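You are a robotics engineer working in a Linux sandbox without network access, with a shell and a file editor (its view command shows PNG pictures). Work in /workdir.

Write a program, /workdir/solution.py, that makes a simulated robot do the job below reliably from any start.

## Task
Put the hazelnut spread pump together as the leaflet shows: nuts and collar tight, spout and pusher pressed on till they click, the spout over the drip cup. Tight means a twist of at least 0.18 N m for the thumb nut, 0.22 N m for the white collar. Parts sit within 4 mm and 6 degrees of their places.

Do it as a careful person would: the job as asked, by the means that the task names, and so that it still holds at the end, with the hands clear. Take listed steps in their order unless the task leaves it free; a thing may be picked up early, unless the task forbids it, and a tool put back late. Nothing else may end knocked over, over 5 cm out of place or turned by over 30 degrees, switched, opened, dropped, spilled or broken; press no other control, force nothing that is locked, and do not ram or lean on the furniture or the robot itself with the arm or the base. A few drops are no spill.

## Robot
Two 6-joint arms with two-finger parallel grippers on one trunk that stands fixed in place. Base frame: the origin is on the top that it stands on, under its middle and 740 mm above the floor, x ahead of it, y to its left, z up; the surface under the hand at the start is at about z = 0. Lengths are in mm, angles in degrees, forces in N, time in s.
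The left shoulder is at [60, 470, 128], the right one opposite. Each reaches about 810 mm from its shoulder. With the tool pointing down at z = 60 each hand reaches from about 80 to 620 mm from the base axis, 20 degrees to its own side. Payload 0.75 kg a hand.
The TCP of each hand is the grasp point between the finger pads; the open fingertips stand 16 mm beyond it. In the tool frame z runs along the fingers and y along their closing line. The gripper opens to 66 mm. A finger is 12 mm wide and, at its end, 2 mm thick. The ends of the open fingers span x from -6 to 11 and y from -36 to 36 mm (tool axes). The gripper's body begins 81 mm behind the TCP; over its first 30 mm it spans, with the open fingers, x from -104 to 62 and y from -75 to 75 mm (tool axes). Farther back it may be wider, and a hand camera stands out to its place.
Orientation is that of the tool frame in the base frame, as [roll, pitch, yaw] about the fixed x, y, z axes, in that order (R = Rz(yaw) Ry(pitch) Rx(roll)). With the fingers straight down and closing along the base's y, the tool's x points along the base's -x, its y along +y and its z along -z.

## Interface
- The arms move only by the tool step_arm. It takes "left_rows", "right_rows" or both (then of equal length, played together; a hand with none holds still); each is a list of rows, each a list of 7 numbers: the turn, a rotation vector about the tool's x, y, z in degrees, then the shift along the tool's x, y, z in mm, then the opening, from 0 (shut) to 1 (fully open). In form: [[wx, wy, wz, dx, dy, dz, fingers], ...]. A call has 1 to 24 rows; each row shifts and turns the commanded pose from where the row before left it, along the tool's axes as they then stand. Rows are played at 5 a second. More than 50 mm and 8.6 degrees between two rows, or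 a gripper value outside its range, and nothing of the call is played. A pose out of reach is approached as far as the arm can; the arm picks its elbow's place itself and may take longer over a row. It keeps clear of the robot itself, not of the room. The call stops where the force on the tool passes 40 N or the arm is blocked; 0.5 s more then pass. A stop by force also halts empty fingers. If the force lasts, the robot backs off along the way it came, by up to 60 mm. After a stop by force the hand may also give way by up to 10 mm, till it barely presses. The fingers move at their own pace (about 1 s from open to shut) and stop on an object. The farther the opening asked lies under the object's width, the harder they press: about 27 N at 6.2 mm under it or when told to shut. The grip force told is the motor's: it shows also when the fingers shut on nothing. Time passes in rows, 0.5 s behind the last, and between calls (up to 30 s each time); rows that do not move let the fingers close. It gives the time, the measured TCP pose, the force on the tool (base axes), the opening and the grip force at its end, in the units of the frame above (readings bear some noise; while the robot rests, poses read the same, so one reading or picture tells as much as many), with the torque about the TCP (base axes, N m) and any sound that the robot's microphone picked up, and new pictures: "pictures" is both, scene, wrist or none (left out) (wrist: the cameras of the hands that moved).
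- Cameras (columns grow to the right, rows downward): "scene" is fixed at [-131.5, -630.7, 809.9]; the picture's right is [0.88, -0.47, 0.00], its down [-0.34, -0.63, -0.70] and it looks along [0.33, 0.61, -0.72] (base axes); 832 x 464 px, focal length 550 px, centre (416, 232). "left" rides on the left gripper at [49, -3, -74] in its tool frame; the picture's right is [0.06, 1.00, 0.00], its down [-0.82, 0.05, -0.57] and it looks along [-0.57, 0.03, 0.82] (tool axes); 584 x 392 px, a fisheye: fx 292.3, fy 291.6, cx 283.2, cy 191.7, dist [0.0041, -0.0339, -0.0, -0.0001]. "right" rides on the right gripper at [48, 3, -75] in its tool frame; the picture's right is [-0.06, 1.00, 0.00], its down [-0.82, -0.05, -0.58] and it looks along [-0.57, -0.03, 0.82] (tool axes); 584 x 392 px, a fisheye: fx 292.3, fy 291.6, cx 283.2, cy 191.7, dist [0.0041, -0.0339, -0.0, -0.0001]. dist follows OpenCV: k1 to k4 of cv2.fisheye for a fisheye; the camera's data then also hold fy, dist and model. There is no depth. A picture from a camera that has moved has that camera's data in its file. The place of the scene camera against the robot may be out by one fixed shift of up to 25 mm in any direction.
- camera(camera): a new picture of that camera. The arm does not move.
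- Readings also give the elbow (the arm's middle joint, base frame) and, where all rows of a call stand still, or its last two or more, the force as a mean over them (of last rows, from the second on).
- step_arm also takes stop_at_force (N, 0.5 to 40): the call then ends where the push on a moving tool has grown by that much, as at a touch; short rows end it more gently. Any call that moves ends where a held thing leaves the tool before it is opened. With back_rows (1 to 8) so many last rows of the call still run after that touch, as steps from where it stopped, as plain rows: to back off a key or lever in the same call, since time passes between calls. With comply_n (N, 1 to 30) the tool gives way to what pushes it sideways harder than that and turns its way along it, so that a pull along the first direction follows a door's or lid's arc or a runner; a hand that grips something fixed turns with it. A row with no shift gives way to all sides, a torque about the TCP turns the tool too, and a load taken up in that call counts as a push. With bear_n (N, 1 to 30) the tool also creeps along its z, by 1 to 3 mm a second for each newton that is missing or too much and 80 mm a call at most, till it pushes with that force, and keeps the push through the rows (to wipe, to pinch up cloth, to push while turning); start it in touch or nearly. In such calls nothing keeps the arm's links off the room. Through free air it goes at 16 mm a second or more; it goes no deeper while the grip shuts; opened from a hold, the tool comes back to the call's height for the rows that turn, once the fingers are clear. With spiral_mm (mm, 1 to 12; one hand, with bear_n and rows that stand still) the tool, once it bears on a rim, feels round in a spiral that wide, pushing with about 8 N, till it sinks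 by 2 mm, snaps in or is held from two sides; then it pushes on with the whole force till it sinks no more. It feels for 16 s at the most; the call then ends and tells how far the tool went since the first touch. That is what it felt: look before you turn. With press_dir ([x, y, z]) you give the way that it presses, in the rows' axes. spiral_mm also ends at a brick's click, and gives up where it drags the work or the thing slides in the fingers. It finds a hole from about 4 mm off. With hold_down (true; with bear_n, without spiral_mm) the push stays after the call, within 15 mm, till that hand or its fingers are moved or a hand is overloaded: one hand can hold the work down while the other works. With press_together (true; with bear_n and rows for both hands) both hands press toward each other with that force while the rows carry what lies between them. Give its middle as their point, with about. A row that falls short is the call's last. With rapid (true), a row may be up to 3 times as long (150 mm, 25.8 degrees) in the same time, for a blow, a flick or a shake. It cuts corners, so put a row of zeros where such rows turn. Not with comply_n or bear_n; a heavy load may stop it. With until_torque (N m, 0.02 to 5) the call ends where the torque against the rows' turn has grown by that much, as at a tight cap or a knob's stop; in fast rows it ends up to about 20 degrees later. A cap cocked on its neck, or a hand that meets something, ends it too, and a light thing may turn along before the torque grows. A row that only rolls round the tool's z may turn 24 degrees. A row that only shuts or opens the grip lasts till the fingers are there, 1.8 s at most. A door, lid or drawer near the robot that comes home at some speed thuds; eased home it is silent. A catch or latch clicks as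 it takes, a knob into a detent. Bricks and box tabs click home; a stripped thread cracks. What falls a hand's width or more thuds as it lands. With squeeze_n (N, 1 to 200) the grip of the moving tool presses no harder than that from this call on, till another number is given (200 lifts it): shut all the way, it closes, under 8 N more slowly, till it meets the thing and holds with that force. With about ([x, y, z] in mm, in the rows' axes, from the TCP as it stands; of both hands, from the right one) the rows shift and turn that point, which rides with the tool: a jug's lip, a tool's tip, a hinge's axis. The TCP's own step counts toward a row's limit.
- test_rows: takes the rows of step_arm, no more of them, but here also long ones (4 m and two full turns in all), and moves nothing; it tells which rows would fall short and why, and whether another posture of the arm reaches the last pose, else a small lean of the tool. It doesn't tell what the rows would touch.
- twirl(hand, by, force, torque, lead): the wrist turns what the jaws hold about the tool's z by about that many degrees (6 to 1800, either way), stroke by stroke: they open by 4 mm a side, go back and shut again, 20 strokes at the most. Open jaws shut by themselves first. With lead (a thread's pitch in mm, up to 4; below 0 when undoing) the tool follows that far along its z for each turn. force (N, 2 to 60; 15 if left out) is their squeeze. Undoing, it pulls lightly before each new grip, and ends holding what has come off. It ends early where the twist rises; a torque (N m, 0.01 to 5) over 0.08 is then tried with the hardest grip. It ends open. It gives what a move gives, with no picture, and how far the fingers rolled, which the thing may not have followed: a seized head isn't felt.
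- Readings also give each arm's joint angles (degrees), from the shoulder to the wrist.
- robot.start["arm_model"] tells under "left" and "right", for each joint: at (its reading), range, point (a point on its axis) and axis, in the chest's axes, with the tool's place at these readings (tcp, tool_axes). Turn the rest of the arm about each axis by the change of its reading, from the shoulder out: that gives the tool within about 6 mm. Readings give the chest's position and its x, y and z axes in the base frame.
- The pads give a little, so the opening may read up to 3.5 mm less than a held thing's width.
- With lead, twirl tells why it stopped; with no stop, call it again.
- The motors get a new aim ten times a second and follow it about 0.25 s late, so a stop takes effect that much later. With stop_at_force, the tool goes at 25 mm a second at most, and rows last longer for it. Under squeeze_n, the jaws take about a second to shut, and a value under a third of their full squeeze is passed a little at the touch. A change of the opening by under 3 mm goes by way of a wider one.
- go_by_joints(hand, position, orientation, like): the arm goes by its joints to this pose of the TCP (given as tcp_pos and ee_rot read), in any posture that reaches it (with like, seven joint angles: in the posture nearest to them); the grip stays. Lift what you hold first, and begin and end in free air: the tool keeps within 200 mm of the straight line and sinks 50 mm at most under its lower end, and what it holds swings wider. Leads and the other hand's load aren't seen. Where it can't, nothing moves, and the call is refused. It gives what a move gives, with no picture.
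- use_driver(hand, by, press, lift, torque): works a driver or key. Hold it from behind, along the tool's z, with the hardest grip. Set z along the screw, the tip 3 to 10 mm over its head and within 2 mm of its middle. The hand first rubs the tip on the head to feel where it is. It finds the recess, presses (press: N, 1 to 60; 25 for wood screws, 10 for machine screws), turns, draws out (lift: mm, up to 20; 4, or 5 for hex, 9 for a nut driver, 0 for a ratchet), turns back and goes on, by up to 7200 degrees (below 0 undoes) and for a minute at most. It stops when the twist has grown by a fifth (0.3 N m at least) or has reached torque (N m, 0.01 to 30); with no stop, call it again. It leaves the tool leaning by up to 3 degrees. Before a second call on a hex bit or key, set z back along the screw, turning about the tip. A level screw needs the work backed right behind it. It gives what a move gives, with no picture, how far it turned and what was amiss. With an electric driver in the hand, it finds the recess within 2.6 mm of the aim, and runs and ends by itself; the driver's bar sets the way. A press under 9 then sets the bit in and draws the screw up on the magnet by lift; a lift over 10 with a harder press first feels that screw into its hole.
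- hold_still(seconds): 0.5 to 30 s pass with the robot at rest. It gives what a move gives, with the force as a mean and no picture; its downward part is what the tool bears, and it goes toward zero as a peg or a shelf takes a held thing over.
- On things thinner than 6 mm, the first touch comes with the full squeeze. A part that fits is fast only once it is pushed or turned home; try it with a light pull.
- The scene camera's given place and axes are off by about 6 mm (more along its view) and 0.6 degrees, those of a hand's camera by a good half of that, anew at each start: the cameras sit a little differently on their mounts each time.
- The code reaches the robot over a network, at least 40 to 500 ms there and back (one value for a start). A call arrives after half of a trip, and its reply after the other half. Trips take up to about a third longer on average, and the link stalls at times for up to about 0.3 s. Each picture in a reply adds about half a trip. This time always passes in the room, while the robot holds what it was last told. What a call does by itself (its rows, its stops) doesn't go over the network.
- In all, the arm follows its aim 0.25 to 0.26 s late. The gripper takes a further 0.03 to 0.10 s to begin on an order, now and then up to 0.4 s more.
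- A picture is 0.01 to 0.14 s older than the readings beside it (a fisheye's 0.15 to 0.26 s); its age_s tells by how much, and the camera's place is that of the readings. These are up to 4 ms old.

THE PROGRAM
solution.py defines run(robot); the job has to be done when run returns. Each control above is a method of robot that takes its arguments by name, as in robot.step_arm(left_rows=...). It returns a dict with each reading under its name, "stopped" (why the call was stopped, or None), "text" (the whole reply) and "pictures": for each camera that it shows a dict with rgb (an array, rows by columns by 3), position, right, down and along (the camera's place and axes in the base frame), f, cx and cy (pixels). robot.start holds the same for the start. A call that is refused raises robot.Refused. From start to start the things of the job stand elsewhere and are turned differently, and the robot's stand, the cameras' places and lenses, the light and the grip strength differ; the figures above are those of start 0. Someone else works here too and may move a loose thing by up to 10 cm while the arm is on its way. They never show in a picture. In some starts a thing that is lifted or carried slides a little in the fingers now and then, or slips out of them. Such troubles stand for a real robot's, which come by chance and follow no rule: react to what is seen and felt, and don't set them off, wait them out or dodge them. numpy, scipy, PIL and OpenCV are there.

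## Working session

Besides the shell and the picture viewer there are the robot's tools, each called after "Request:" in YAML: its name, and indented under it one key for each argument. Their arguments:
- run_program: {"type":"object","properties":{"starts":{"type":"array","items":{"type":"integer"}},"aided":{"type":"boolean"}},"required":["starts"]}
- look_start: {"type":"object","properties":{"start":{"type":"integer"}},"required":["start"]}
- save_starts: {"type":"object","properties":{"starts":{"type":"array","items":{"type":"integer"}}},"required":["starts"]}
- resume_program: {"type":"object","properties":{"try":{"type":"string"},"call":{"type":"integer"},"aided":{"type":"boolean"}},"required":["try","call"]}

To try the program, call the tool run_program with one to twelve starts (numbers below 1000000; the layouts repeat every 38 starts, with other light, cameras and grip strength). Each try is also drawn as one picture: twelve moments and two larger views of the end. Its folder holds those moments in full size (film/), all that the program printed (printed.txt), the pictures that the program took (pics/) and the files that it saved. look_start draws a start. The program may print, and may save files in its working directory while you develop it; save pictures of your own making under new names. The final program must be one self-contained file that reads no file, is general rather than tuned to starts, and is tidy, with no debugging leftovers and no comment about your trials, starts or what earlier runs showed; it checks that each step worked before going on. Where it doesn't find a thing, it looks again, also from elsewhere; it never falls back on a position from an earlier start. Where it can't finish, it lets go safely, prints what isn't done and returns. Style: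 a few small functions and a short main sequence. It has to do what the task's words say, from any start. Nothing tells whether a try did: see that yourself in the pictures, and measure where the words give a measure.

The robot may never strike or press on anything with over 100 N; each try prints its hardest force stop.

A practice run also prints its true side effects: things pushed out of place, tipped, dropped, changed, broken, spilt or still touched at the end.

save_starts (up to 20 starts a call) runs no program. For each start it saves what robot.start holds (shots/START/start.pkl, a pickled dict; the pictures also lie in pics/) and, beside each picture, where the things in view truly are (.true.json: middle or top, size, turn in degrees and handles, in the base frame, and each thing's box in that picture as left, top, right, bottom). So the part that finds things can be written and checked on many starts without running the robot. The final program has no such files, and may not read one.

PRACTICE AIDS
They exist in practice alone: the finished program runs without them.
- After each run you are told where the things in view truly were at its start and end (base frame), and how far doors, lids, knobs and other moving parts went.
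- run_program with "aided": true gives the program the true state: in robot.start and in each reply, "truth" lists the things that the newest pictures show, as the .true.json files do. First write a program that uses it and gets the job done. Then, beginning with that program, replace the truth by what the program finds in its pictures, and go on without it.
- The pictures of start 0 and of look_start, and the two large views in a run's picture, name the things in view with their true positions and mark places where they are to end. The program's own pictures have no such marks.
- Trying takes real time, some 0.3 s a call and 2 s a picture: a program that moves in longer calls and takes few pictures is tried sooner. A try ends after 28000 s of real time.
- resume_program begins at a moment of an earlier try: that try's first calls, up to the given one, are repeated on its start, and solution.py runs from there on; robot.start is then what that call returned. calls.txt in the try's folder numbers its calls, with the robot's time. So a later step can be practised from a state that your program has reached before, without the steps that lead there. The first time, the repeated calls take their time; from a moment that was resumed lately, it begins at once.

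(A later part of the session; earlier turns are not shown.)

```bash
cd /workdir; cat src/e_hand.py src/f_planning.py
```

```text
# ---------------------------------------------------------------- moving a hand

WIDEST, FARTHEST, OVER_ALL = 66, 595, 170
SLACK = 3.2  # how far the shoulder may hang behind its aim at most
STIFFNESS = np.array([4, 4, 4, 1.5, 1.5, 1.5])  # N m a degree
REST = np.array([15.0, -25, 95, 5, 120, -45])
GRIP_POINT, WRIST_POINT = shift(1, 0, 8), (0, 0, -WRIST)
BODY_BALLS = np.array([(0, y, -98, 26) for y in (-60, -30, 0, 30, 60)] + [(x, 0, -106, 28) for x in (-40, -62, -84)]
                      + [(48, 0, -86, 24), (0, 0, -135, 48), (0, 0, -185, 48)])


def swung(pose, pivot, point, way):
    """A pose turned about a pivot so that a point (both in its own frame) goes a short way."""
    pivot, point = carry(pose, [pivot, point])
    arm = point - pivot
    return shift(*pivot) @ as_pose([*np.degrees(np.cross(arm, way) / (arm @ arm)), 0, 0, 0]) @ shift(*-pivot) @ pose


def blend(start, end, shares):
    """Poses on the straight way from one pose to another."""
    poses = start @ as_pose(np.outer(shares, as_steps(inv(start) @ end) * (1, 1, 1, 0, 0, 0)))
    poses[:, :3, 3] += np.outer(shares, end[:3, 3] - start[:3, 3])
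    return poses


def rows_needed(start, end, pace):
    steps = as_steps(inv(start) @ end)
    return max(norm(steps[:3]) / 8, norm(steps[3:]) / pace)


def finger_balls(gap):
    """Balls (x, y, z and radius in the tool's frame) along the outer edges of the fingers."""
    back, across, side = grid([0, 9, 20, 33, 47, 60, 73], [0, 0.5, 1], [1, -1])
    x = (1 - across) * (-2.4 - 0.36 * back) + across * (7.5 + 0.28 * back)
    return np.c_[x, side * (gap / 2 + 1.3 + 0.43 * back), 15.7 - back, back / 9]


class Hand(Arm):
    """An arm that moves. It is sent to a goal (joint angles) plus a bias that makes up for the joints' give."""

    def __init__(self, robot, name):
        super().__init__(name, robot.start)
        self.robot, self.other, self.load, self.opening, self.clicks = robot, self, None, WIDEST, 0
        self.aim = self.reading()
        self.start_anew()

    @property
    def pose(self):
        return self.tool()

    def meant(self):
        return self.tool(self.goal)

    def push(self):
        """How hard the hand bears down, beyond the joints' friction."""
        return self.reply.get(self.name + "_mean force", self.reply[self.name + "_ft_force"])[2] - 3.5

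    def twist(self):
        """The torque against a right-hand turn about the tool's z, beyond the joint's friction."""
        return -np.dot(self.reply[self.name + "_ft_torque"], self.reading()[:3, 2]) - 0.05

    def spans(self, part):
        width = GRIPS[part.name].width
        return max(width - 4, 0.9) < self.gap() < width + 5

    def holds(self):
        return self.load is not None and self.spans(self.load)

    def call(self, control, **arguments):
        self.reply = self.other.reply = getattr(self.robot, control)(**arguments)
        self.clicks += bool(re.search("heard.*(click|snap)", self.reply["text"]))

    def start_anew(self):
        """Goes on from where the hand is, with a bias that keeps it from hanging below its goal."""
        self.goal, self.bias, self.slack = self.joints(), np.array([0, -SLACK, 0, 0, 0, 0]), SLACK

    def fix_aim(self):
        """Gives the arm its commanded pose outright, as rows only change it. To be done in free air."""
        aim = links(self.side, self.goal + self.bias)[2]
        angles = Rotation.from_matrix(aim[:3, :3]).as_euler("xyz", degrees=True)
        with contextlib.suppress(self.robot.Refused):
            self.call("go_by_joints", hand=self.name, position=aim[:3, 3].tolist(), orientation=angles.tolist(),
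                      like=self.reply[self.name + "_joint angles"])
            self.aim = aim

    def send(self, steps, still, **options):
        """Plays steps; tells whether they got to the end or were stopped by the torque asked for."""
        rows = [[*map(float, step), self.opening / WIDEST] for step in steps + [np.zeros(6)] * still]
        for first in range(0, len(rows), 24):
            self.call("step_arm", **{self.name + "_rows": rows[first:first + 24]}, **options)
            if why := self.reply["stopped"]:
                self.aim, self.other.aim, self.goal = self.reading(), self.other.reading(), self.joints()
                if "torque" not in why:
                    raise Trouble(why)
                self.play([self.goal], still=0)
                return False
        return True

    def play(self, path, still=2):
        """Takes the joints along a path."""
        steps = []
        for self.goal in path:
            aim = links(self.side, self.goal + self.bias)[2]
            for pose in blend(self.aim, aim, np.linspace(0, 1, int(rows_needed(self.aim, aim, 48) / 1.03) + 2)[1:]):
                steps.append(as_steps(inv(self.aim) @ pose))
                self.aim = pose
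        self.send(steps, still)

    def roll(self, by, pace=24, still=1, **options):
        """Turns the last joint alone."""
        count = int(abs(by) / pace) + 1
        self.goal, self.aim = self.goal - (0, 0, 0, 0, 0, self.side * by), self.aim @ turn("z", by)
        return self.send([(0, 0, by / count, 0, 0, 0)] * count, still, **options)

    def grip(self, opening, squeeze=200):
        self.opening = min(opening, WIDEST)
        self.send([], 1, squeeze_n=squeeze)

    def arc(self, start, end):
        """A path on which all joints turn evenly."""
        rough = self.tool(np.linspace(start, end, 9))
        count = max(sum(rows_needed(a, b, 40) for a, b in zip(rough, rough[1:])), abs(end - start).max() / 7)
        return np.linspace(start, end, int(count * 1.1) + 2)[1:]

    def rise(self, pose, height, pace=30):
        """A path straight up from a pose, as far as that is within reach and the elbow does not swing far back."""
        poses = raised(pose, np.linspace(0, height, int(height / pace) + 2))
        wrist = poses[:, :3, 3] - WRIST * poses[:, :3, 2] - self.shoulder
        nearest, farthest = np.sqrt(np.maximum([FOREARM**2 - (wrist[:, 2] - 290) ** 2, (FARTHEST + 4) ** 2 - wrist[:, 2] ** 2], 0))
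        out = norm(wrist[:, :2], axis=1)
        poses[:, :2, 3] += unit(wrist[:, :2]) * (np.clip(out, nearest - 100, farthest) - out)[:, None]
        return np.clip(self.solve(poses)[0], *(JOINT_RANGE + (2, -2)).T)

    def ease(self):
        """Stops bearing on anything, and stays where it is."""
        self.bias = np.array([0, -1.2, -0.3, 0, 0, 0])
        self.play([self.joints()], still=1)

    def lift(self, height):
        self.start_anew()
        self.play(self.rise(self.pose, height, 14)[1:], still=3)

    def nudge(self, pose, tip, drop, gain, force=0):
        """Goes so far down, or bears down so much harder. With a gain, it also makes up for the error of the tip (a point
        in the tool's frame) sideways from a pose; as the large joints stick, the wrist alone does that for the last mm."""
        now, here = self.joints(), self.pose
        level = raised(pose, (carry(here, tip) - carry(pose, tip))[2])
        off = (carry(here, WRIST_POINT) - carry(level, WRIST_POINT)) * (1, 1, 0)
        level = swung(level, tip, WRIST_POINT, unit(off) * min(norm(off), 2.5))
        end = self.solve(raised(blend(here, level, [gain])[0], -drop))[0]
        levers = (carry(here, tip) - carry(self.tool(now + np.eye(6)), [tip])[:, 0])[:, 2] / np.radians(1000)
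        self.bias = np.clip(self.bias + self.goal - now + force * levers / STIFFNESS, -5, 5)
        if abs(end[1] - now[1]) > 0.1 and self.push() < 3:
            self.bias[1] = min(self.bias[1], -self.slack) if end[1] < now[1] else max(self.bias[1], -0.8)
        self.play(np.linspace(now, end, int(rows_needed(here, self.tool(end), 7)) + 2)[1:])
        if self.joints()[1] < now[1] - 0.1:
            self.slack = (self.joints() - self.goal - self.bias)[1]

    def settle(self, pose, tips=GRIP_POINT[None, :3, 3], near=0.5):
        """Comes down to a pose in steps, till the tips (points in the tool's frame) are there."""
        lowest, highest = -2 - near, 2.5 * near
        for count in range(24):
            miss = carry(self.pose, tips) - carry(pose, tips)
            aside, above = norm(miss[:, :2], axis=1).max(), miss[:, 2].mean()
            note("      settle", count, miss.mean(0), as_steps(inv(pose) @ self.pose)[:3], self.joints() - self.goal - self.bias, self.push(), quiet=True)  # dev
            if self.push() > 12:
                raise Trouble("the hand meets something")
            if aside < near * (1 + count / 8) and lowest < above < highest:
                return note("settled", count, aside, above, as_steps(inv(pose) @ self.pose)[:3])  # dev
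                return
            drop = max(0.7 * above, above - 8, 2) if above > highest else min(above, -4) if above < lowest else 0
            self.nudge(pose, tips.mean(0), drop, 1 if drop > 6 else 0.7)
        if aside > 4 * near or abs(above) > 4:
            raise Trouble("the hand does not come to rest at its place")

    def look(self):
        return Shot(self, self.robot.camera(camera=self.name)["pictures"][self.name])
# ---------------------------------------------------------------- planning

TURNS, LEANS = np.arange(0, 360, 10), np.array([0, 8, 16, 24, 32, 40, 48, 60, 75, 90, -8, -16, -24, -32, -40, -48])
WORK_RANGE = np.array([(-25, 125), (-30, 66), (6, 165), (-120, 120), (15, 122), (-171, 171)])
APPROACH_GAP, RELEASE_GAP, SWING = 18, 10, 20
Grip = collections.namedtuple("Grip", "height width wall", defaults=[0])
Move = collections.namedtuple("Move", "cost hand grip end")
GRIPS = {"drip cup": Grip(12.5, 2.4, (26.5, 34)), "liner": Grip(79, 2.6, 47.8), "cover": Grip(17, 43), "thumb nut": Grip(12.5, 26.3),
         "barrel": Grip(118, 40.5), "ball": Grip(11, 15.5), "spring": Grip(60, 23), "piston": Grip(80, 11.5), "collar": Grip(18, 54),
         "portion ring": Grip(12.5, 23.5), "spout": Grip(36, 10), "pusher": Grip(14, 39.5)}


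def grips_of(part):
    """The tool's poses in a part's frame, by turn about the part's axis and by lean, and what speaks against each."""
    height, width, wall = GRIPS[part.name]
    turns, leans, sides = np.meshgrid(TURNS, LEANS, [1, -1] if wall else [0], indexing="ij")
    off = np.resize(wall, 2)[turns // 90 % 2] * sides
    poses = (turn("z", turns) @ shift(0, off, height + np.minimum(abs(leans), 40) / 20) @ turn("y", 180 - leans)
             @ shift(z=-3.5 * (leans > 50)) @ inv(GRIP_POINT))
    cost = (leans / np.where(leans > 0, 24, 12)) ** 2 + np.where((turns % 90 > 0) & (not np.isscalar(wall)), np.inf, 0)
    cost += 2 * np.cos(np.radians(turns)) ** 2 * (part.name == "cover")  # it cannot rock along the closing line
    balls = BODY_BALLS if wall else np.vstack([BODY_BALLS, finger_balls(width + 4)])
    for solid in part.solids:
        cost[(solid.distance(carry(inv(solid.place) @ poses, balls[:, :3])) < balls[:, 3]).any(-1)] = np.inf
    return poses.reshape(len(TURNS), -1, 4, 4), cost.reshape(len(TURNS), -1)


class Bench:
    """The robot's hands and all that is known of the table."""

    def __init__(self, robot):
        self.robot, self.hands = robot, [Hand(robot, name) for name in SIDES]
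        self.hands[0].other, self.hands[1].other = self.hands[::-1]
        self.scene, self.table, self.surveys, self.troubled = [], None, 0, False

    def named(self, name):
        return [thing for thing in self.scene if thing.name == name]

    @property
    def housing(self):
        return self.named("housing")[0]

    def clearance(self, hand, joints, gap, apart=None, load=()):
        """How near the arm, with points of a load in the tool's frame, comes to anything at each of these joint angles."""
        elbow, wrist, tool = shift(*hand.errors[6:9]) @ np.array(links(hand.side, joints + hand.errors[:6]))
        balls = np.vstack([finger_balls(gap), BODY_BALLS] + [(*point, 3) for point in load])
        forearm = np.linspace(elbow[:, :3, 3], wrist[:, :3, 3], 6, axis=1)
        points, radii = np.hstack([carry(tool, balls[:, :3]), forearm]), np.r_[balls[:, 3], [45] * 6]
        walls = np.where(points[..., 0] > 100, 60 - self.table.distance(carry(inv(self.table.place), points)), 99)
        room = np.minimum(3 * points[..., 2] - 2 * radii, walls)
        for thing in self.scene:
            near = norm(points - thing.centre(), axis=-1) < thing.radius + 90
            if thing is not apart and near.any():
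                room[near] = np.minimum(room[near], thing.distance(points[near]))
        return (room - radii).min(1)

    def strain(self, hand, part, tools, lift, gap, slant=0.15):
        """What speaks against each of these tool poses, to be reached from so much above; infinite where one won't do."""
        cost = np.where(abs(tools[..., 2, 1]) < slant, 0.0, np.inf)
        for height in (lift, lift / 2, 0):
            joints, reach = hand.solve(raised(tools, height))
            cost[((joints < WORK_RANGE[:, 0]) | (joints > WORK_RANGE[:, 1])).any(-1) | (reach > FARTHEST)] = np.inf
            left = np.isfinite(cost)
            if left.any():
                room = self.clearance(hand, joints[left], gap, part)
                cost[left] += (np.where(room < -4, np.inf, 3 / (1 + room.clip(0)) - 5 * room.clip(None, 0)) + (np.maximum(reach[left] - 555, 0) / 45) ** 2
                               + (joints[left, 3] / 120) ** 2 + (joints[left, 5] / 250) ** 2)
        return cost

    def choose_grip(self, part, start, end, lift):
        """The best Move of a part from one pose to another, or to one that looks alike."""
        grips, cost = grips_of(part)
        width, best = GRIPS[part.name].width, Move(np.inf, None, None, None)
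        alike = range(len(TURNS)) if part.round else [0] if part.name == "spout" else [0, len(TURNS) // 2]
        for hand in self.hands:
            taking = cost + self.strain(hand, part, start @ grips, 45, min(width + APPROACH_GAP, WIDEST))
            for earlier in part.gripped_as:
                taking += 2 * np.exp(-norm((start @ grips - earlier)[..., :3, :3], axis=(-1, -2)) ** 2 / 0.6)
            if np.isfinite(taking).any():
                leaving = self.strain(hand, part, end @ grips, lift, min(width + RELEASE_GAP, WIDEST))
                both = np.array([taking + np.roll(leaving, -k, 0) for k in alike])
                k, i, j = np.unravel_index(both.argmin(), both.shape)
                if both.min() < best.cost:
                    best = Move(both.min(), hand, grips[i, j], end @ turn("z", TURNS[alike[k]]))
        return best

    def free_spots(self, part):
        """Upright poses on the table with room around them, first those that both hands reach well."""
        spots = np.transpose(grid(np.arange(100, 501, 25), np.arange(-400, 401, 25), [12]))
        room = np.min([t.distance(spots) for t in self.scene if not t.rides_on(part)]
                      + [-self.table.distance(carry(inv(self.table.place), spots))], 0)
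        middle = part.middle * (1, 1, 0)
        spots = spots[room > norm((part.hull - middle)[:, :2], axis=1).max() + 25]
        while len(spots):
            spot = spots[norm((spots - (230, 0, 12)) * (1, 1.5, 0), axis=1).argmin()]
            spots = spots[norm(spots - spot, axis=1) > 70]
            for yaw in [0] if part.round else range(0, 360 if part.name == "spout" else 180, 60):
                yield shift(*spot[:2]) @ turn("z", yaw) @ shift(*-middle)

    def choose_ferry(self, part, end, lift):
        """The first Move of two that take a part to a pose by way of the table."""
        best, least = Move(np.inf, None, None, None), np.inf
        for count, spot in enumerate(self.free_spots(part)):
            if least < 6 + count / 2:
                break
            if (move := self.choose_grip(part, part.pose, spot, 45)).cost < least:
                if (cost := move.cost + self.choose_grip(part, spot, end, lift).cost) < least:
                    best, least = move, cost
        return best._replace(cost=least)

    def choose_stroke(self, part):
        """The hand, its pose in the part's frame and the rolls from there, for turning a part about its axis."""
        best, rolls, (height, width, _) = (0, None, None, None), np.arange(-150, 151, 10), GRIPS[part.name]
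        seat = self.housing.pose @ part.seat
        for hand, lean, aside in itertools.product(self.hands, range(0, 43, 3), (0, 30, -30)):
            x, y, _ = carry(inv(seat), hand.shoulder)
            middle = (turn("z", np.degrees(np.arctan2(-y, -x)) + aside) @ shift(z=height + lean / 20)
                      @ turn("y", 180 - lean) @ shift(z=-GRIP_POINT[2, 3]))
            tools = seat @ np.concatenate([middle @ turn("z", rolls), turn("z", [SWING, -SWING]) @ middle])
            fine = np.isfinite(self.strain(hand, part, tools, 8, width + RELEASE_GAP, 0.27))
            fine = fine[:-2] & fine[-2:].all()
            first, last = rolls[~fine & (rolls <= 0)].max(initial=-160) + 10, rolls[~fine & (rolls >= 0)].min(initial=160) - 10
            if first <= -20 <= 20 <= last and (merit := (last - first) / (1 + lean / 10 + abs(aside) / 200)) > best[0]:
                best = merit, hand, middle, (first, last)
        if not best[0]:
            raise Trouble(f"no hand can turn the {part.name}")
        return best[1:]

    def go_to(self, hand, pose):
        """Takes a hand to a pose, or somewhat above it, over everything; the other hand makes room."""
        if abs(hand.other.goal - REST).max() > 1:
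            self.park(hand.other)
        across = self.way_across(hand, pose)
        hand.play(np.vstack([across, hand.rise(pose, max(hand.tool(across[-1])[2, 3] - pose[2, 3], 0))[-2::-1]]), still=3)

    def way_across(self, hand, pose):
        """Takes a hand up; gives its path from there to above a pose."""
        hand.start_anew()
        load = carry(hand.load.place, hand.load.hull[::9]) if hand.load else np.zeros((0, 3))
        low, ways = np.vstack([finger_balls(hand.gap())[:, :3], BODY_BALLS[:, :3] * 1.2, load]), []
        for height, tuck in itertools.product(OVER_ALL + np.arange(0, 161, 40), (0, 0.5, 1)):
            up, down = (hand.rise(p, max(height - carry(p, low)[:, 2].min(), 0)) for p in (hand.pose, pose))
            between = (up[-1] + down[-1]) / 2
            between += tuck * (REST - between) * (0, 1, 1, 0, 1, 0)
            across = np.vstack([hand.arc(up[-1], between), hand.arc(between, down[-1])])
            ways.append((self.clearance(hand, np.vstack([up[-1:], across]), hand.gap(), hand.load, load).min(), up, across))
            if ways[-1][0] > 25:
                break
        room, up, across = max(ways, key=lambda way: way[0])
        if room < 25: note("travel", hand.name, len(ways), room)  # dev
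        if room < 3:
            raise Trouble("there is no free way for the hand")
        hand.play(up[1:], still=0)
        hand.fix_aim()
        return across

    def park(self, hand):
        across = self.way_across(hand, hand.tool(REST))
        hand.play(np.vstack([across, hand.arc(across[-1], REST)]))
```

```bash
cd /workdir; cat src/g_looking.py src/h_handling.py
```

```text
# ---------------------------------------------------------------- keeping track of things

SURVEY = np.array([REST, (20, -5, 75, -10, 90, -90), (25, 5, 65, -20, 120, -110), (45, -10, 80, -15, 100, -110),
                   (65, 5, 70, -30, 95, -110), (72, -10, 80, -20, 110, -55), (80, -20, 90, 0, 115, 20), (50, 5, 65, 20, 115, 40),
                   (15, 10, 60, 30, 120, 60), (30, -10, 85, 25, 115, 25), (40, -20, 90, 0, 110, -45), (20, -10, 80, 5, 120, -45),
                   (15, -20, 90, -5, 115, -20)])
LARGE = ["housing", "leaflet", "liner", "block", "cover", "barrel", "collar", "drip cup", "pusher"]
SMALL = ["portion ring", "thumb nut", "thumb nut", "piston", "spout", "spring"]
BALL_REST, NOWHERE = shift(93, 0, 27), shift(z=-1000)
AS_HELD, SLIPPED = (0.5, 0.5, 1, 0.25, 0.5, 0.25), (2, 4, 3, 3, 0.8, 3)
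IN_VIEW, AS_BEFORE = (0.25, 0.25, 1, 3, 3, 1.5), (0.05, 0.05, 0.1, 0.4, 0.4, 0.3)
PLAY = collections.defaultdict(lambda: (0.5, 0.5, 0.01, 0.6, 0.6, 0.7), {
    "drip cup": (1, 1, 2, 1.5, 1.5, 1), "cover": (0.15, 0.15, 0.4, 0.6, 0.6, 0.3), "barrel": (0.2, 0.2, 0.01, 0.6, 0.6, 0.5),
    "piston": (2.5, 2.5, 0.01, 1, 1, 1.5), "spout": (2, 2, 4, 1, 1, 1.5), "pusher": (2, 2, 0.01, 1, 1, 1.5)})
SEEN = 0.27


def look_over_table(bench):
    """Pictures of the whole table, by one empty hand after the other; each time from somewhat other places."""
    shots, aside = [], np.sin(2.2 * bench.surveys) * np.array([6, 0, 0, 0, 0, -20])
    bench.surveys += 1
    for hand in [hand for hand in bench.hands if not hand.load]:
        hand.opening = WIDEST
        for joints in SURVEY + aside:
            hand.play(hand.arc(hand.goal, joints), still=3)
            shots.append(hand.look())
        hand.play(hand.arc(hand.goal, REST), still=0)
    return shots


def find_things(bench, plan):
    """Finds all things on the table that these pictures do not show in their known places."""
    missing = []
    for thing in [thing for thing in bench.scene if thing.base is None and thing.name != "stand"]:
        if thing.place is NOWHERE or refit(thing, best_views(plan.shots, thing.centre(), 7), bench.scene, 8) < 0.35:
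            thing.put(NOWHERE)
            missing.append(thing)
    for thing in missing:
        merit = find(thing, plan, bench.scene, bench.table)
        note("found", thing.name, merit, thing.pose[:3, 3], thing.pose[2, 2], things=[thing])  # dev
        if thing.name == "ball" and merit < 0.2:
            thing.base, thing.place = bench.named("block")[0], BALL_REST


def survey(bench):
    """Calibrates the arms and finds all things."""
    for hand in bench.hands:
        hand.play(np.vstack([hand.arc(hand.goal, drawn_in := np.r_[hand.goal[0], REST[1:]]), hand.arc(drawn_in, REST)]))
        hand.fix_aim()
    shots = look_over_table(bench)
    for hand in bench.hands:
        sight_camera(hand, [shot for shot in shots if shot.arm is hand])
    calibrate(bench.hands, shots)
    for hand in bench.hands:
        hand.table_tint = table_tint([shot for shot in shots if shot.arm is hand])
    plan, large = Plan(shots), [Thing(name, NOWHERE) for name in LARGE]
    bench.table, bench.scene = plan.table(), [Thing("stand", np.eye(4))] + large
    find_things(bench, plan)
    recalibrate(bench.hands, shots, bench.scene, [t for t in large if t.name != "leaflet" and t.place is not NOWHERE])
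    bench.scene += [Thing(name, NOWHERE) for name in SMALL]
    find_things(bench, plan)
    bench.scene.append(ball := Thing("ball", BALL_REST))
    ball.base = bench.named("block")[0]


def check_on_table(bench, hand, part, earlier=()):
    """Finds a part anew close to where it was, and waits till it keeps still; gives the picture."""
    thing = part.base or part
    expected = thing.centre()
    for _ in range(5):
        before, shot = thing.centre(), hand.look()
        refit(thing, [*earlier, shot], bench.scene, 3 if earlier else 8, UNDER_HAND)
        merit = match(thing, [shot], bench.scene)
        note("  on table", merit, thing.centre() - before, shot=shot, things=[part])  # dev
        if merit > SEEN and norm(thing.centre() - before) < 3.5:
            return shot
        if merit <= SEEN and not earlier:
            break
        hand.call("hold_still", seconds=1)
        earlier = ()
    thing.missed_at.append(expected)
    thing.put(NOWHERE)
    raise Trouble(f"the {part.name} is not where it was")


def check_load(bench, hand):
    """Finds how the load sits in the fingers: as before, unless another pose fits clearly better. Gives the picture."""
    part, shot, pivot = hand.load, hand.look(), hand.pose @ GRIP_POINT
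    before = part.place  # dev
    fit([shot], bench.scene, [(part, pivot, AS_HELD)], passes=(2, 1.5, 1))
    merit, place = match(part, [shot], bench.scene), part.place
    slips = as_pose(np.transpose(grid([0], np.arange(-9, 9.1, 3), [0], np.arange(-5, 5.1), [0], np.arange(-5, 8.1))))
    slide(part, [shot], bench.scene, about(pivot, slips))
    fit([shot], bench.scene, [(part, pivot, SLIPPED)])
    slipped = match(part, [shot], bench.scene)
    other = as_steps(inv(GRIP_POINT) @ part.place @ inv(before) @ GRIP_POINT)  # dev
    if slipped < merit + (0.2 if part.name in ("ball", "spring") else 0.08):
        part.place = place
    note("  load", merit, slipped, hand.gap(), as_steps(inv(GRIP_POINT) @ place @ inv(before) @ GRIP_POINT), "kept" if part.place is place else "SLIP", other, shot=shot, things=[part])  # dev
    if not hand.holds() or max(merit, slipped) < 0.15:
        raise Trouble(f"the {part.name} does not sit in the fingers")
    return shot


def measure_pump(bench, shots):
    """Finds the pump, and each part within its play, as these shots have it: so the arm's remaining errors drop out."""
    housing, parts, before = bench.housing, [t for t in bench.scene if t.base is bench.housing], bench.housing.pose
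    housing.lay_down()
    for part in parts:
        part.place = part.seat
    slide(housing, shots, bench.scene, sideways(7))
    pivots = [(part, part.pose @ shift(z=110 * (part.name == "barrel")), PLAY[part.name]) for part in parts]
    fit(shots, bench.scene, [(housing, housing.pose @ shift(z=100), IN_VIEW)] + pivots, CAMERA_SLACK)
    merit = match(housing, shots, bench.scene)
    for shot in shots: note("  pump", merit, as_steps(inv(before) @ housing.pose), shot=shot, things=[housing] + parts, parts=True)  # dev
    if merit < SEEN:
        housing.put(before)
        raise Trouble("the pump is not where it was")
    return shots


def view_pump(bench, hand, tool):
    """Measures the pump with the empty hand, from either side of a tool pose over it; gives the pictures."""
    spot = np.minimum(tool[:3, 3], (np.inf, np.inf, 100))
    for height, dip in sorted(itertools.product(range(25, 200, 20), range(0, 61, 15)), key=sum):
        dipped = tool @ about(shift(*WRIST_POINT), turn("y", dip))
        views = np.array([hand.rise(dipped @ shift(y=y), height)[-1] for y in (0, 35, -35)])
        _, down, along = carry(inv(hand.tool(views[0]) @ hand.mount()), spot)
        if down > -0.5 * along and bench.clearance(hand, views, WIDEST).min() > 15:
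            break
    else:
        raise Trouble("the hand finds no view of the pump")
    note("view", height, dip)  # dev
    hand.opening, shots = WIDEST, []
    bench.go_to(hand, hand.tool(views[0]))
    for joints in views[1:]:
        hand.play(hand.arc(hand.goal, joints), still=3)
        shots.append(hand.look())
    return measure_pump(bench, shots)


def check_seat(bench, hand, part):
    """Looks whether a part sits in the pump: from where the hand is and, in doubt, from elsewhere."""
    with contextlib.suppress(Trouble):
        if match(part, measure_pump(bench, [hand.look()]), bench.scene) > SEEN or part.name in ("ball", "spring"):
            return
    if match(part, view_pump(bench, hand, raised(hand.pose, -50)), bench.scene, trust=30) < SEEN:
        part.put(NOWHERE)
        raise Trouble(f"the {part.name} is not in its place")
# ---------------------------------------------------------------- handling parts

SEARCH = ((0, 3), (1.5, 3), (-1.5, 4), (3, 4), (0, 6))  # offsets toward the camera, and how widely to feel round there


def take(bench, hand, part, grip):
    """Grips a part where it is and lifts it."""
    hand.opening = min(GRIPS[part.name].width + APPROACH_GAP, WIDEST)
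    bench.go_to(hand, raised(part.pose @ grip, 40))
    shot = check_on_table(bench, hand, part)
    part.gripped_as.append(part.pose @ grip)
    hand.settle(part.pose @ grip, near=0.8)
    check_on_table(bench, hand, part, [shot])
    hand.settle(part.pose @ grip, near=2)
    hand.grip(0)
    aside = (inv(grip) @ inv(part.pose) @ hand.pose)[1, 3]
    hand.load, hand.taken_from = part, (part.pose, part.base)
    part.put(shift(*hand.pose[:3, 1] * aside) @ part.pose, hand)
    hand.lift(55)
    check_load(bench, hand)


def bring(bench, hand, pose):
    """Takes the load to a pose in free air and looks how it sits now; gives the picture."""
    bench.go_to(hand, pose @ inv(hand.load.place))
    return check_load(bench, hand)


def tips_of(part):
    """The points of a held part that have to hit their mark, in the tool's frame."""
    return (part.place @ np.array(STUDS if part.name == "cover" else [np.eye(4)]))[:, :3, 3]


def feel_round(hand, radius, off=(0, 0, 0)):
    """Rubs the load round from the wrist, in a spiral out and in again, and turns it to and fro a little."""
    centre, tip, poses = hand.meant(), tips_of(hand.load).mean(0), []
    for share in np.linspace(0, 1, 33)[1:]:
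        turned = about(shift(*carry(centre, tip)), turn("z", 1.5 * np.sin(16 * np.pi * share))) @ centre
        poses.append(swung(turned, WRIST_POINT, tip, off + radius * np.sin(np.pi * share) * turn("z", 1000 * share)[:3, 0]))
    hand.play(hand.solve(np.array(poses))[0], still=3)


def descend(hand, target, entry, end):
    """Lowers the load till it bears on something or is past its end; gives its height over the target."""
    part, heights, clicks = hand.load, [np.inf], hand.clicks
    tool, tip = target @ inv(part.place), tips_of(part).mean(0)
    while (height := part.pose[2, 3] - target[2, 3]) > end - 2.5 and hand.clicks == clicks:
        note("    lower", height, "push", hand.push(), (carry(hand.pose, tips_of(part)) - carry(tool, tips_of(part)))[:, :2].ravel(), as_steps(inv(tool) @ hand.pose)[:3], hand.joints() - hand.goal - hand.bias, things=[part])  # dev
        if not hand.holds():
            raise Trouble(f"the {part.name} has left the fingers")
        if hand.push() > (3 if height > heights[-1] - 1.2 else 6) or sum(h < height + 2 for h in heights) > 7:
            break
        heights.append(height)
        drop = 2.5 if height > entry - 5 or hand.push() > 1.5 else np.clip((height - end) / 2, 2.5, 12)
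        hand.nudge(tool, tip, drop, 0.5 * (height > entry + 2))
    return height


def lower(hand, target, entry, end, short=3.5):
    """Lowers the load, which enters at one height over the target and rests at another; it feels for the way in."""
    part, tips = hand.load, tips_of(hand.load)
    to_camera = unit(hand.pose[:3, 0] * (1, 1, 0))
    for aside, radius in SEARCH:
        shifted = shift(*aside * to_camera) @ target
        if outside := part.pose[2, 3] - target[2, 3] > entry - 4:
            hand.settle(raised(shifted, entry + 5) @ inv(part.place), tips)
        if descend(hand, shifted, entry, end) < end + short:
            return
        off = (carry(shifted @ inv(part.place), tips) - carry(hand.pose, tips)).mean(0) * (1, 1, 0)
        note("   feel", aside, radius, off)  # dev
        feel_round(hand, radius, off * (outside and norm(off) < 4))
        if descend(hand, shifted, entry, end) < end + short:
            return
        hand.ease()
    raise Trouble(f"the {part.name} does not go in")


def press_home(hand, target):
    """Presses the load down, harder and harder, till it has clicked."""
    part, before = hand.load, np.inf
    tool, tip = target @ inv(part.place), tips_of(part).mean(0)
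    for force in (12, 20, 30):
        for _ in range(20):
            height = part.pose[2, 3] - target[2, 3]
            note("    press", height, "push", hand.push(), (carry(hand.pose, tip) - carry(tool, tip))[:2], as_steps(inv(tool) @ hand.pose)[:3], hand.joints() - hand.goal - hand.bias, things=[part])  # dev
            if hand.clicks:
                return
            if hand.push() > force or height < -28:
                break
            blocked, before = height > before - 1 and hand.push() > 2, height
            hand.nudge(tool, tip, 0.5 if blocked else 2, 0.4, 2 * blocked)
        feel_round(hand, 2.5)


def let_go(hand):
    hand.load = None
    hand.ease()
    hand.grip(hand.gap() + RELEASE_GAP)
    hand.lift(50)


def set_down(bench, hand, pose, base=None):
    """Puts the load down on the table, or on a thing."""
    with contextlib.suppress(Trouble):
        bring(bench, hand, raised(pose, 30))
    if norm((hand.load.pose - pose)[:2, 3]) > 20:
        raise Trouble(f"the {hand.load.name} cannot be put down")
    hand.settle(raised(pose, 8) @ inv(hand.load.place), tips_of(hand.load), near=1)
    for _ in range(3):
        if descend(hand, pose, 0, 0) < 2.5:
            break
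    hand.load.put(pose, base)
    let_go(hand)


def shut_on(hand, part, squeeze=200):
    hand.grip(0, squeeze)
    if not hand.spans(part):
        raise Trouble(f"the fingers have missed the {part.name}")


def tighten(hand, part, axis):
    """Turns on in small steps, till the twist is well over what is asked for; gives the most twist and the turn."""
    thread, twists = THREADS[part.name], [0]
    shut_on(hand, part)
    while len(twists) < 9 and twists[-1] < 1.7 * thread.tight:
        hand.play([hand.solve(about(axis, turn("z", -thread.step)) @ hand.meant())[0]], still=1)
        twists.append(hand.twist())
    note("  tighten", np.round(twists, 2).tolist(), hand.gap(), hand.reply[hand.name + "_ft_force"], things=[part])  # dev
    return max(twists), thread.step * (len(twists) - 1)


def screw(bench, part):
    """Turns a part down its thread, stroke by stroke, and tightens it: the twist has to show in several grips."""
    hand, middle, (first, last) = bench.choose_stroke(part)
    thread, home, opened = THREADS[part.name], SEATS[part.name], GRIPS[part.name].width + RELEASE_GAP
    lean, twists, meets = np.degrees(np.arccos(min(-middle[2, 2], 1))), [], part.seat[2, 3] <= home
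    note("strokes", hand.name, first, last, lean, hand.solve(bench.housing.pose @ part.seat @ middle))  # dev

    def axis():
        return moved_to(bench.housing.pose @ part.seat, part.pose[:3, 3])

    def roll():
        return as_steps(inv(axis() @ middle) @ hand.meant())[2]

    hand.opening = min(opened, WIDEST)
    bench.go_to(hand, raised(axis() @ middle, 25))
    for count in range(int(500 * (part.seat[2, 3] - home) / thread.pitch / (last - first)) + 14):
        if count % 4 == 0:
            hand.roll(-roll(), still=3)
            measure_pump(bench, [hand.look()])
        hand.roll((-SWING if meets else first) - roll(), still=2)
        if meets:
            start = axis() @ turn("z", SWING) @ middle
            hand.play(hand.arc(hand.goal, hand.solve(moved_to(start, hand.meant()[:3, 3]))[0]))
            hand.settle(start, near=0.9)
            twist, turned = tighten(hand, part, axis())
            if meets := twist > 0.5 * thread.tight:
                twists.append(twist)
            if sum(t > thread.tight * max(1.1, 1.6 - 0.08 * len(twists)) for t in twists) > 1 + lean / 12:
                let_go(hand)
                return check_seat(bench, hand, part)
        else:
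            hand.settle(axis() @ middle @ turn("z", first), near=1.1)
            shut_on(hand, part, thread.squeeze if lean < 7 else 12)
            to_go = 360 * (part.seat[2, 3] - home) / thread.pitch
            stopped = not hand.roll(last - first, 24 if to_go > last - first + 100 else 10, until_torque=0.12)
            turned = (roll() - first) * (1 - lean / 200)
            meets = to_go - turned < 400 * stopped
            note("  stroke", count, turned, stopped, meets, hand.twist(), (hand.pose - axis() @ middle)[:3, 3], hand.gap(), things=[part])  # dev
        part.place = part.seat = raised(part.seat, max(-thread.pitch * turned / 360, home - part.seat[2, 3]))
        hand.grip(opened)
    raise Trouble(f"the {part.name} does not get tight")
```

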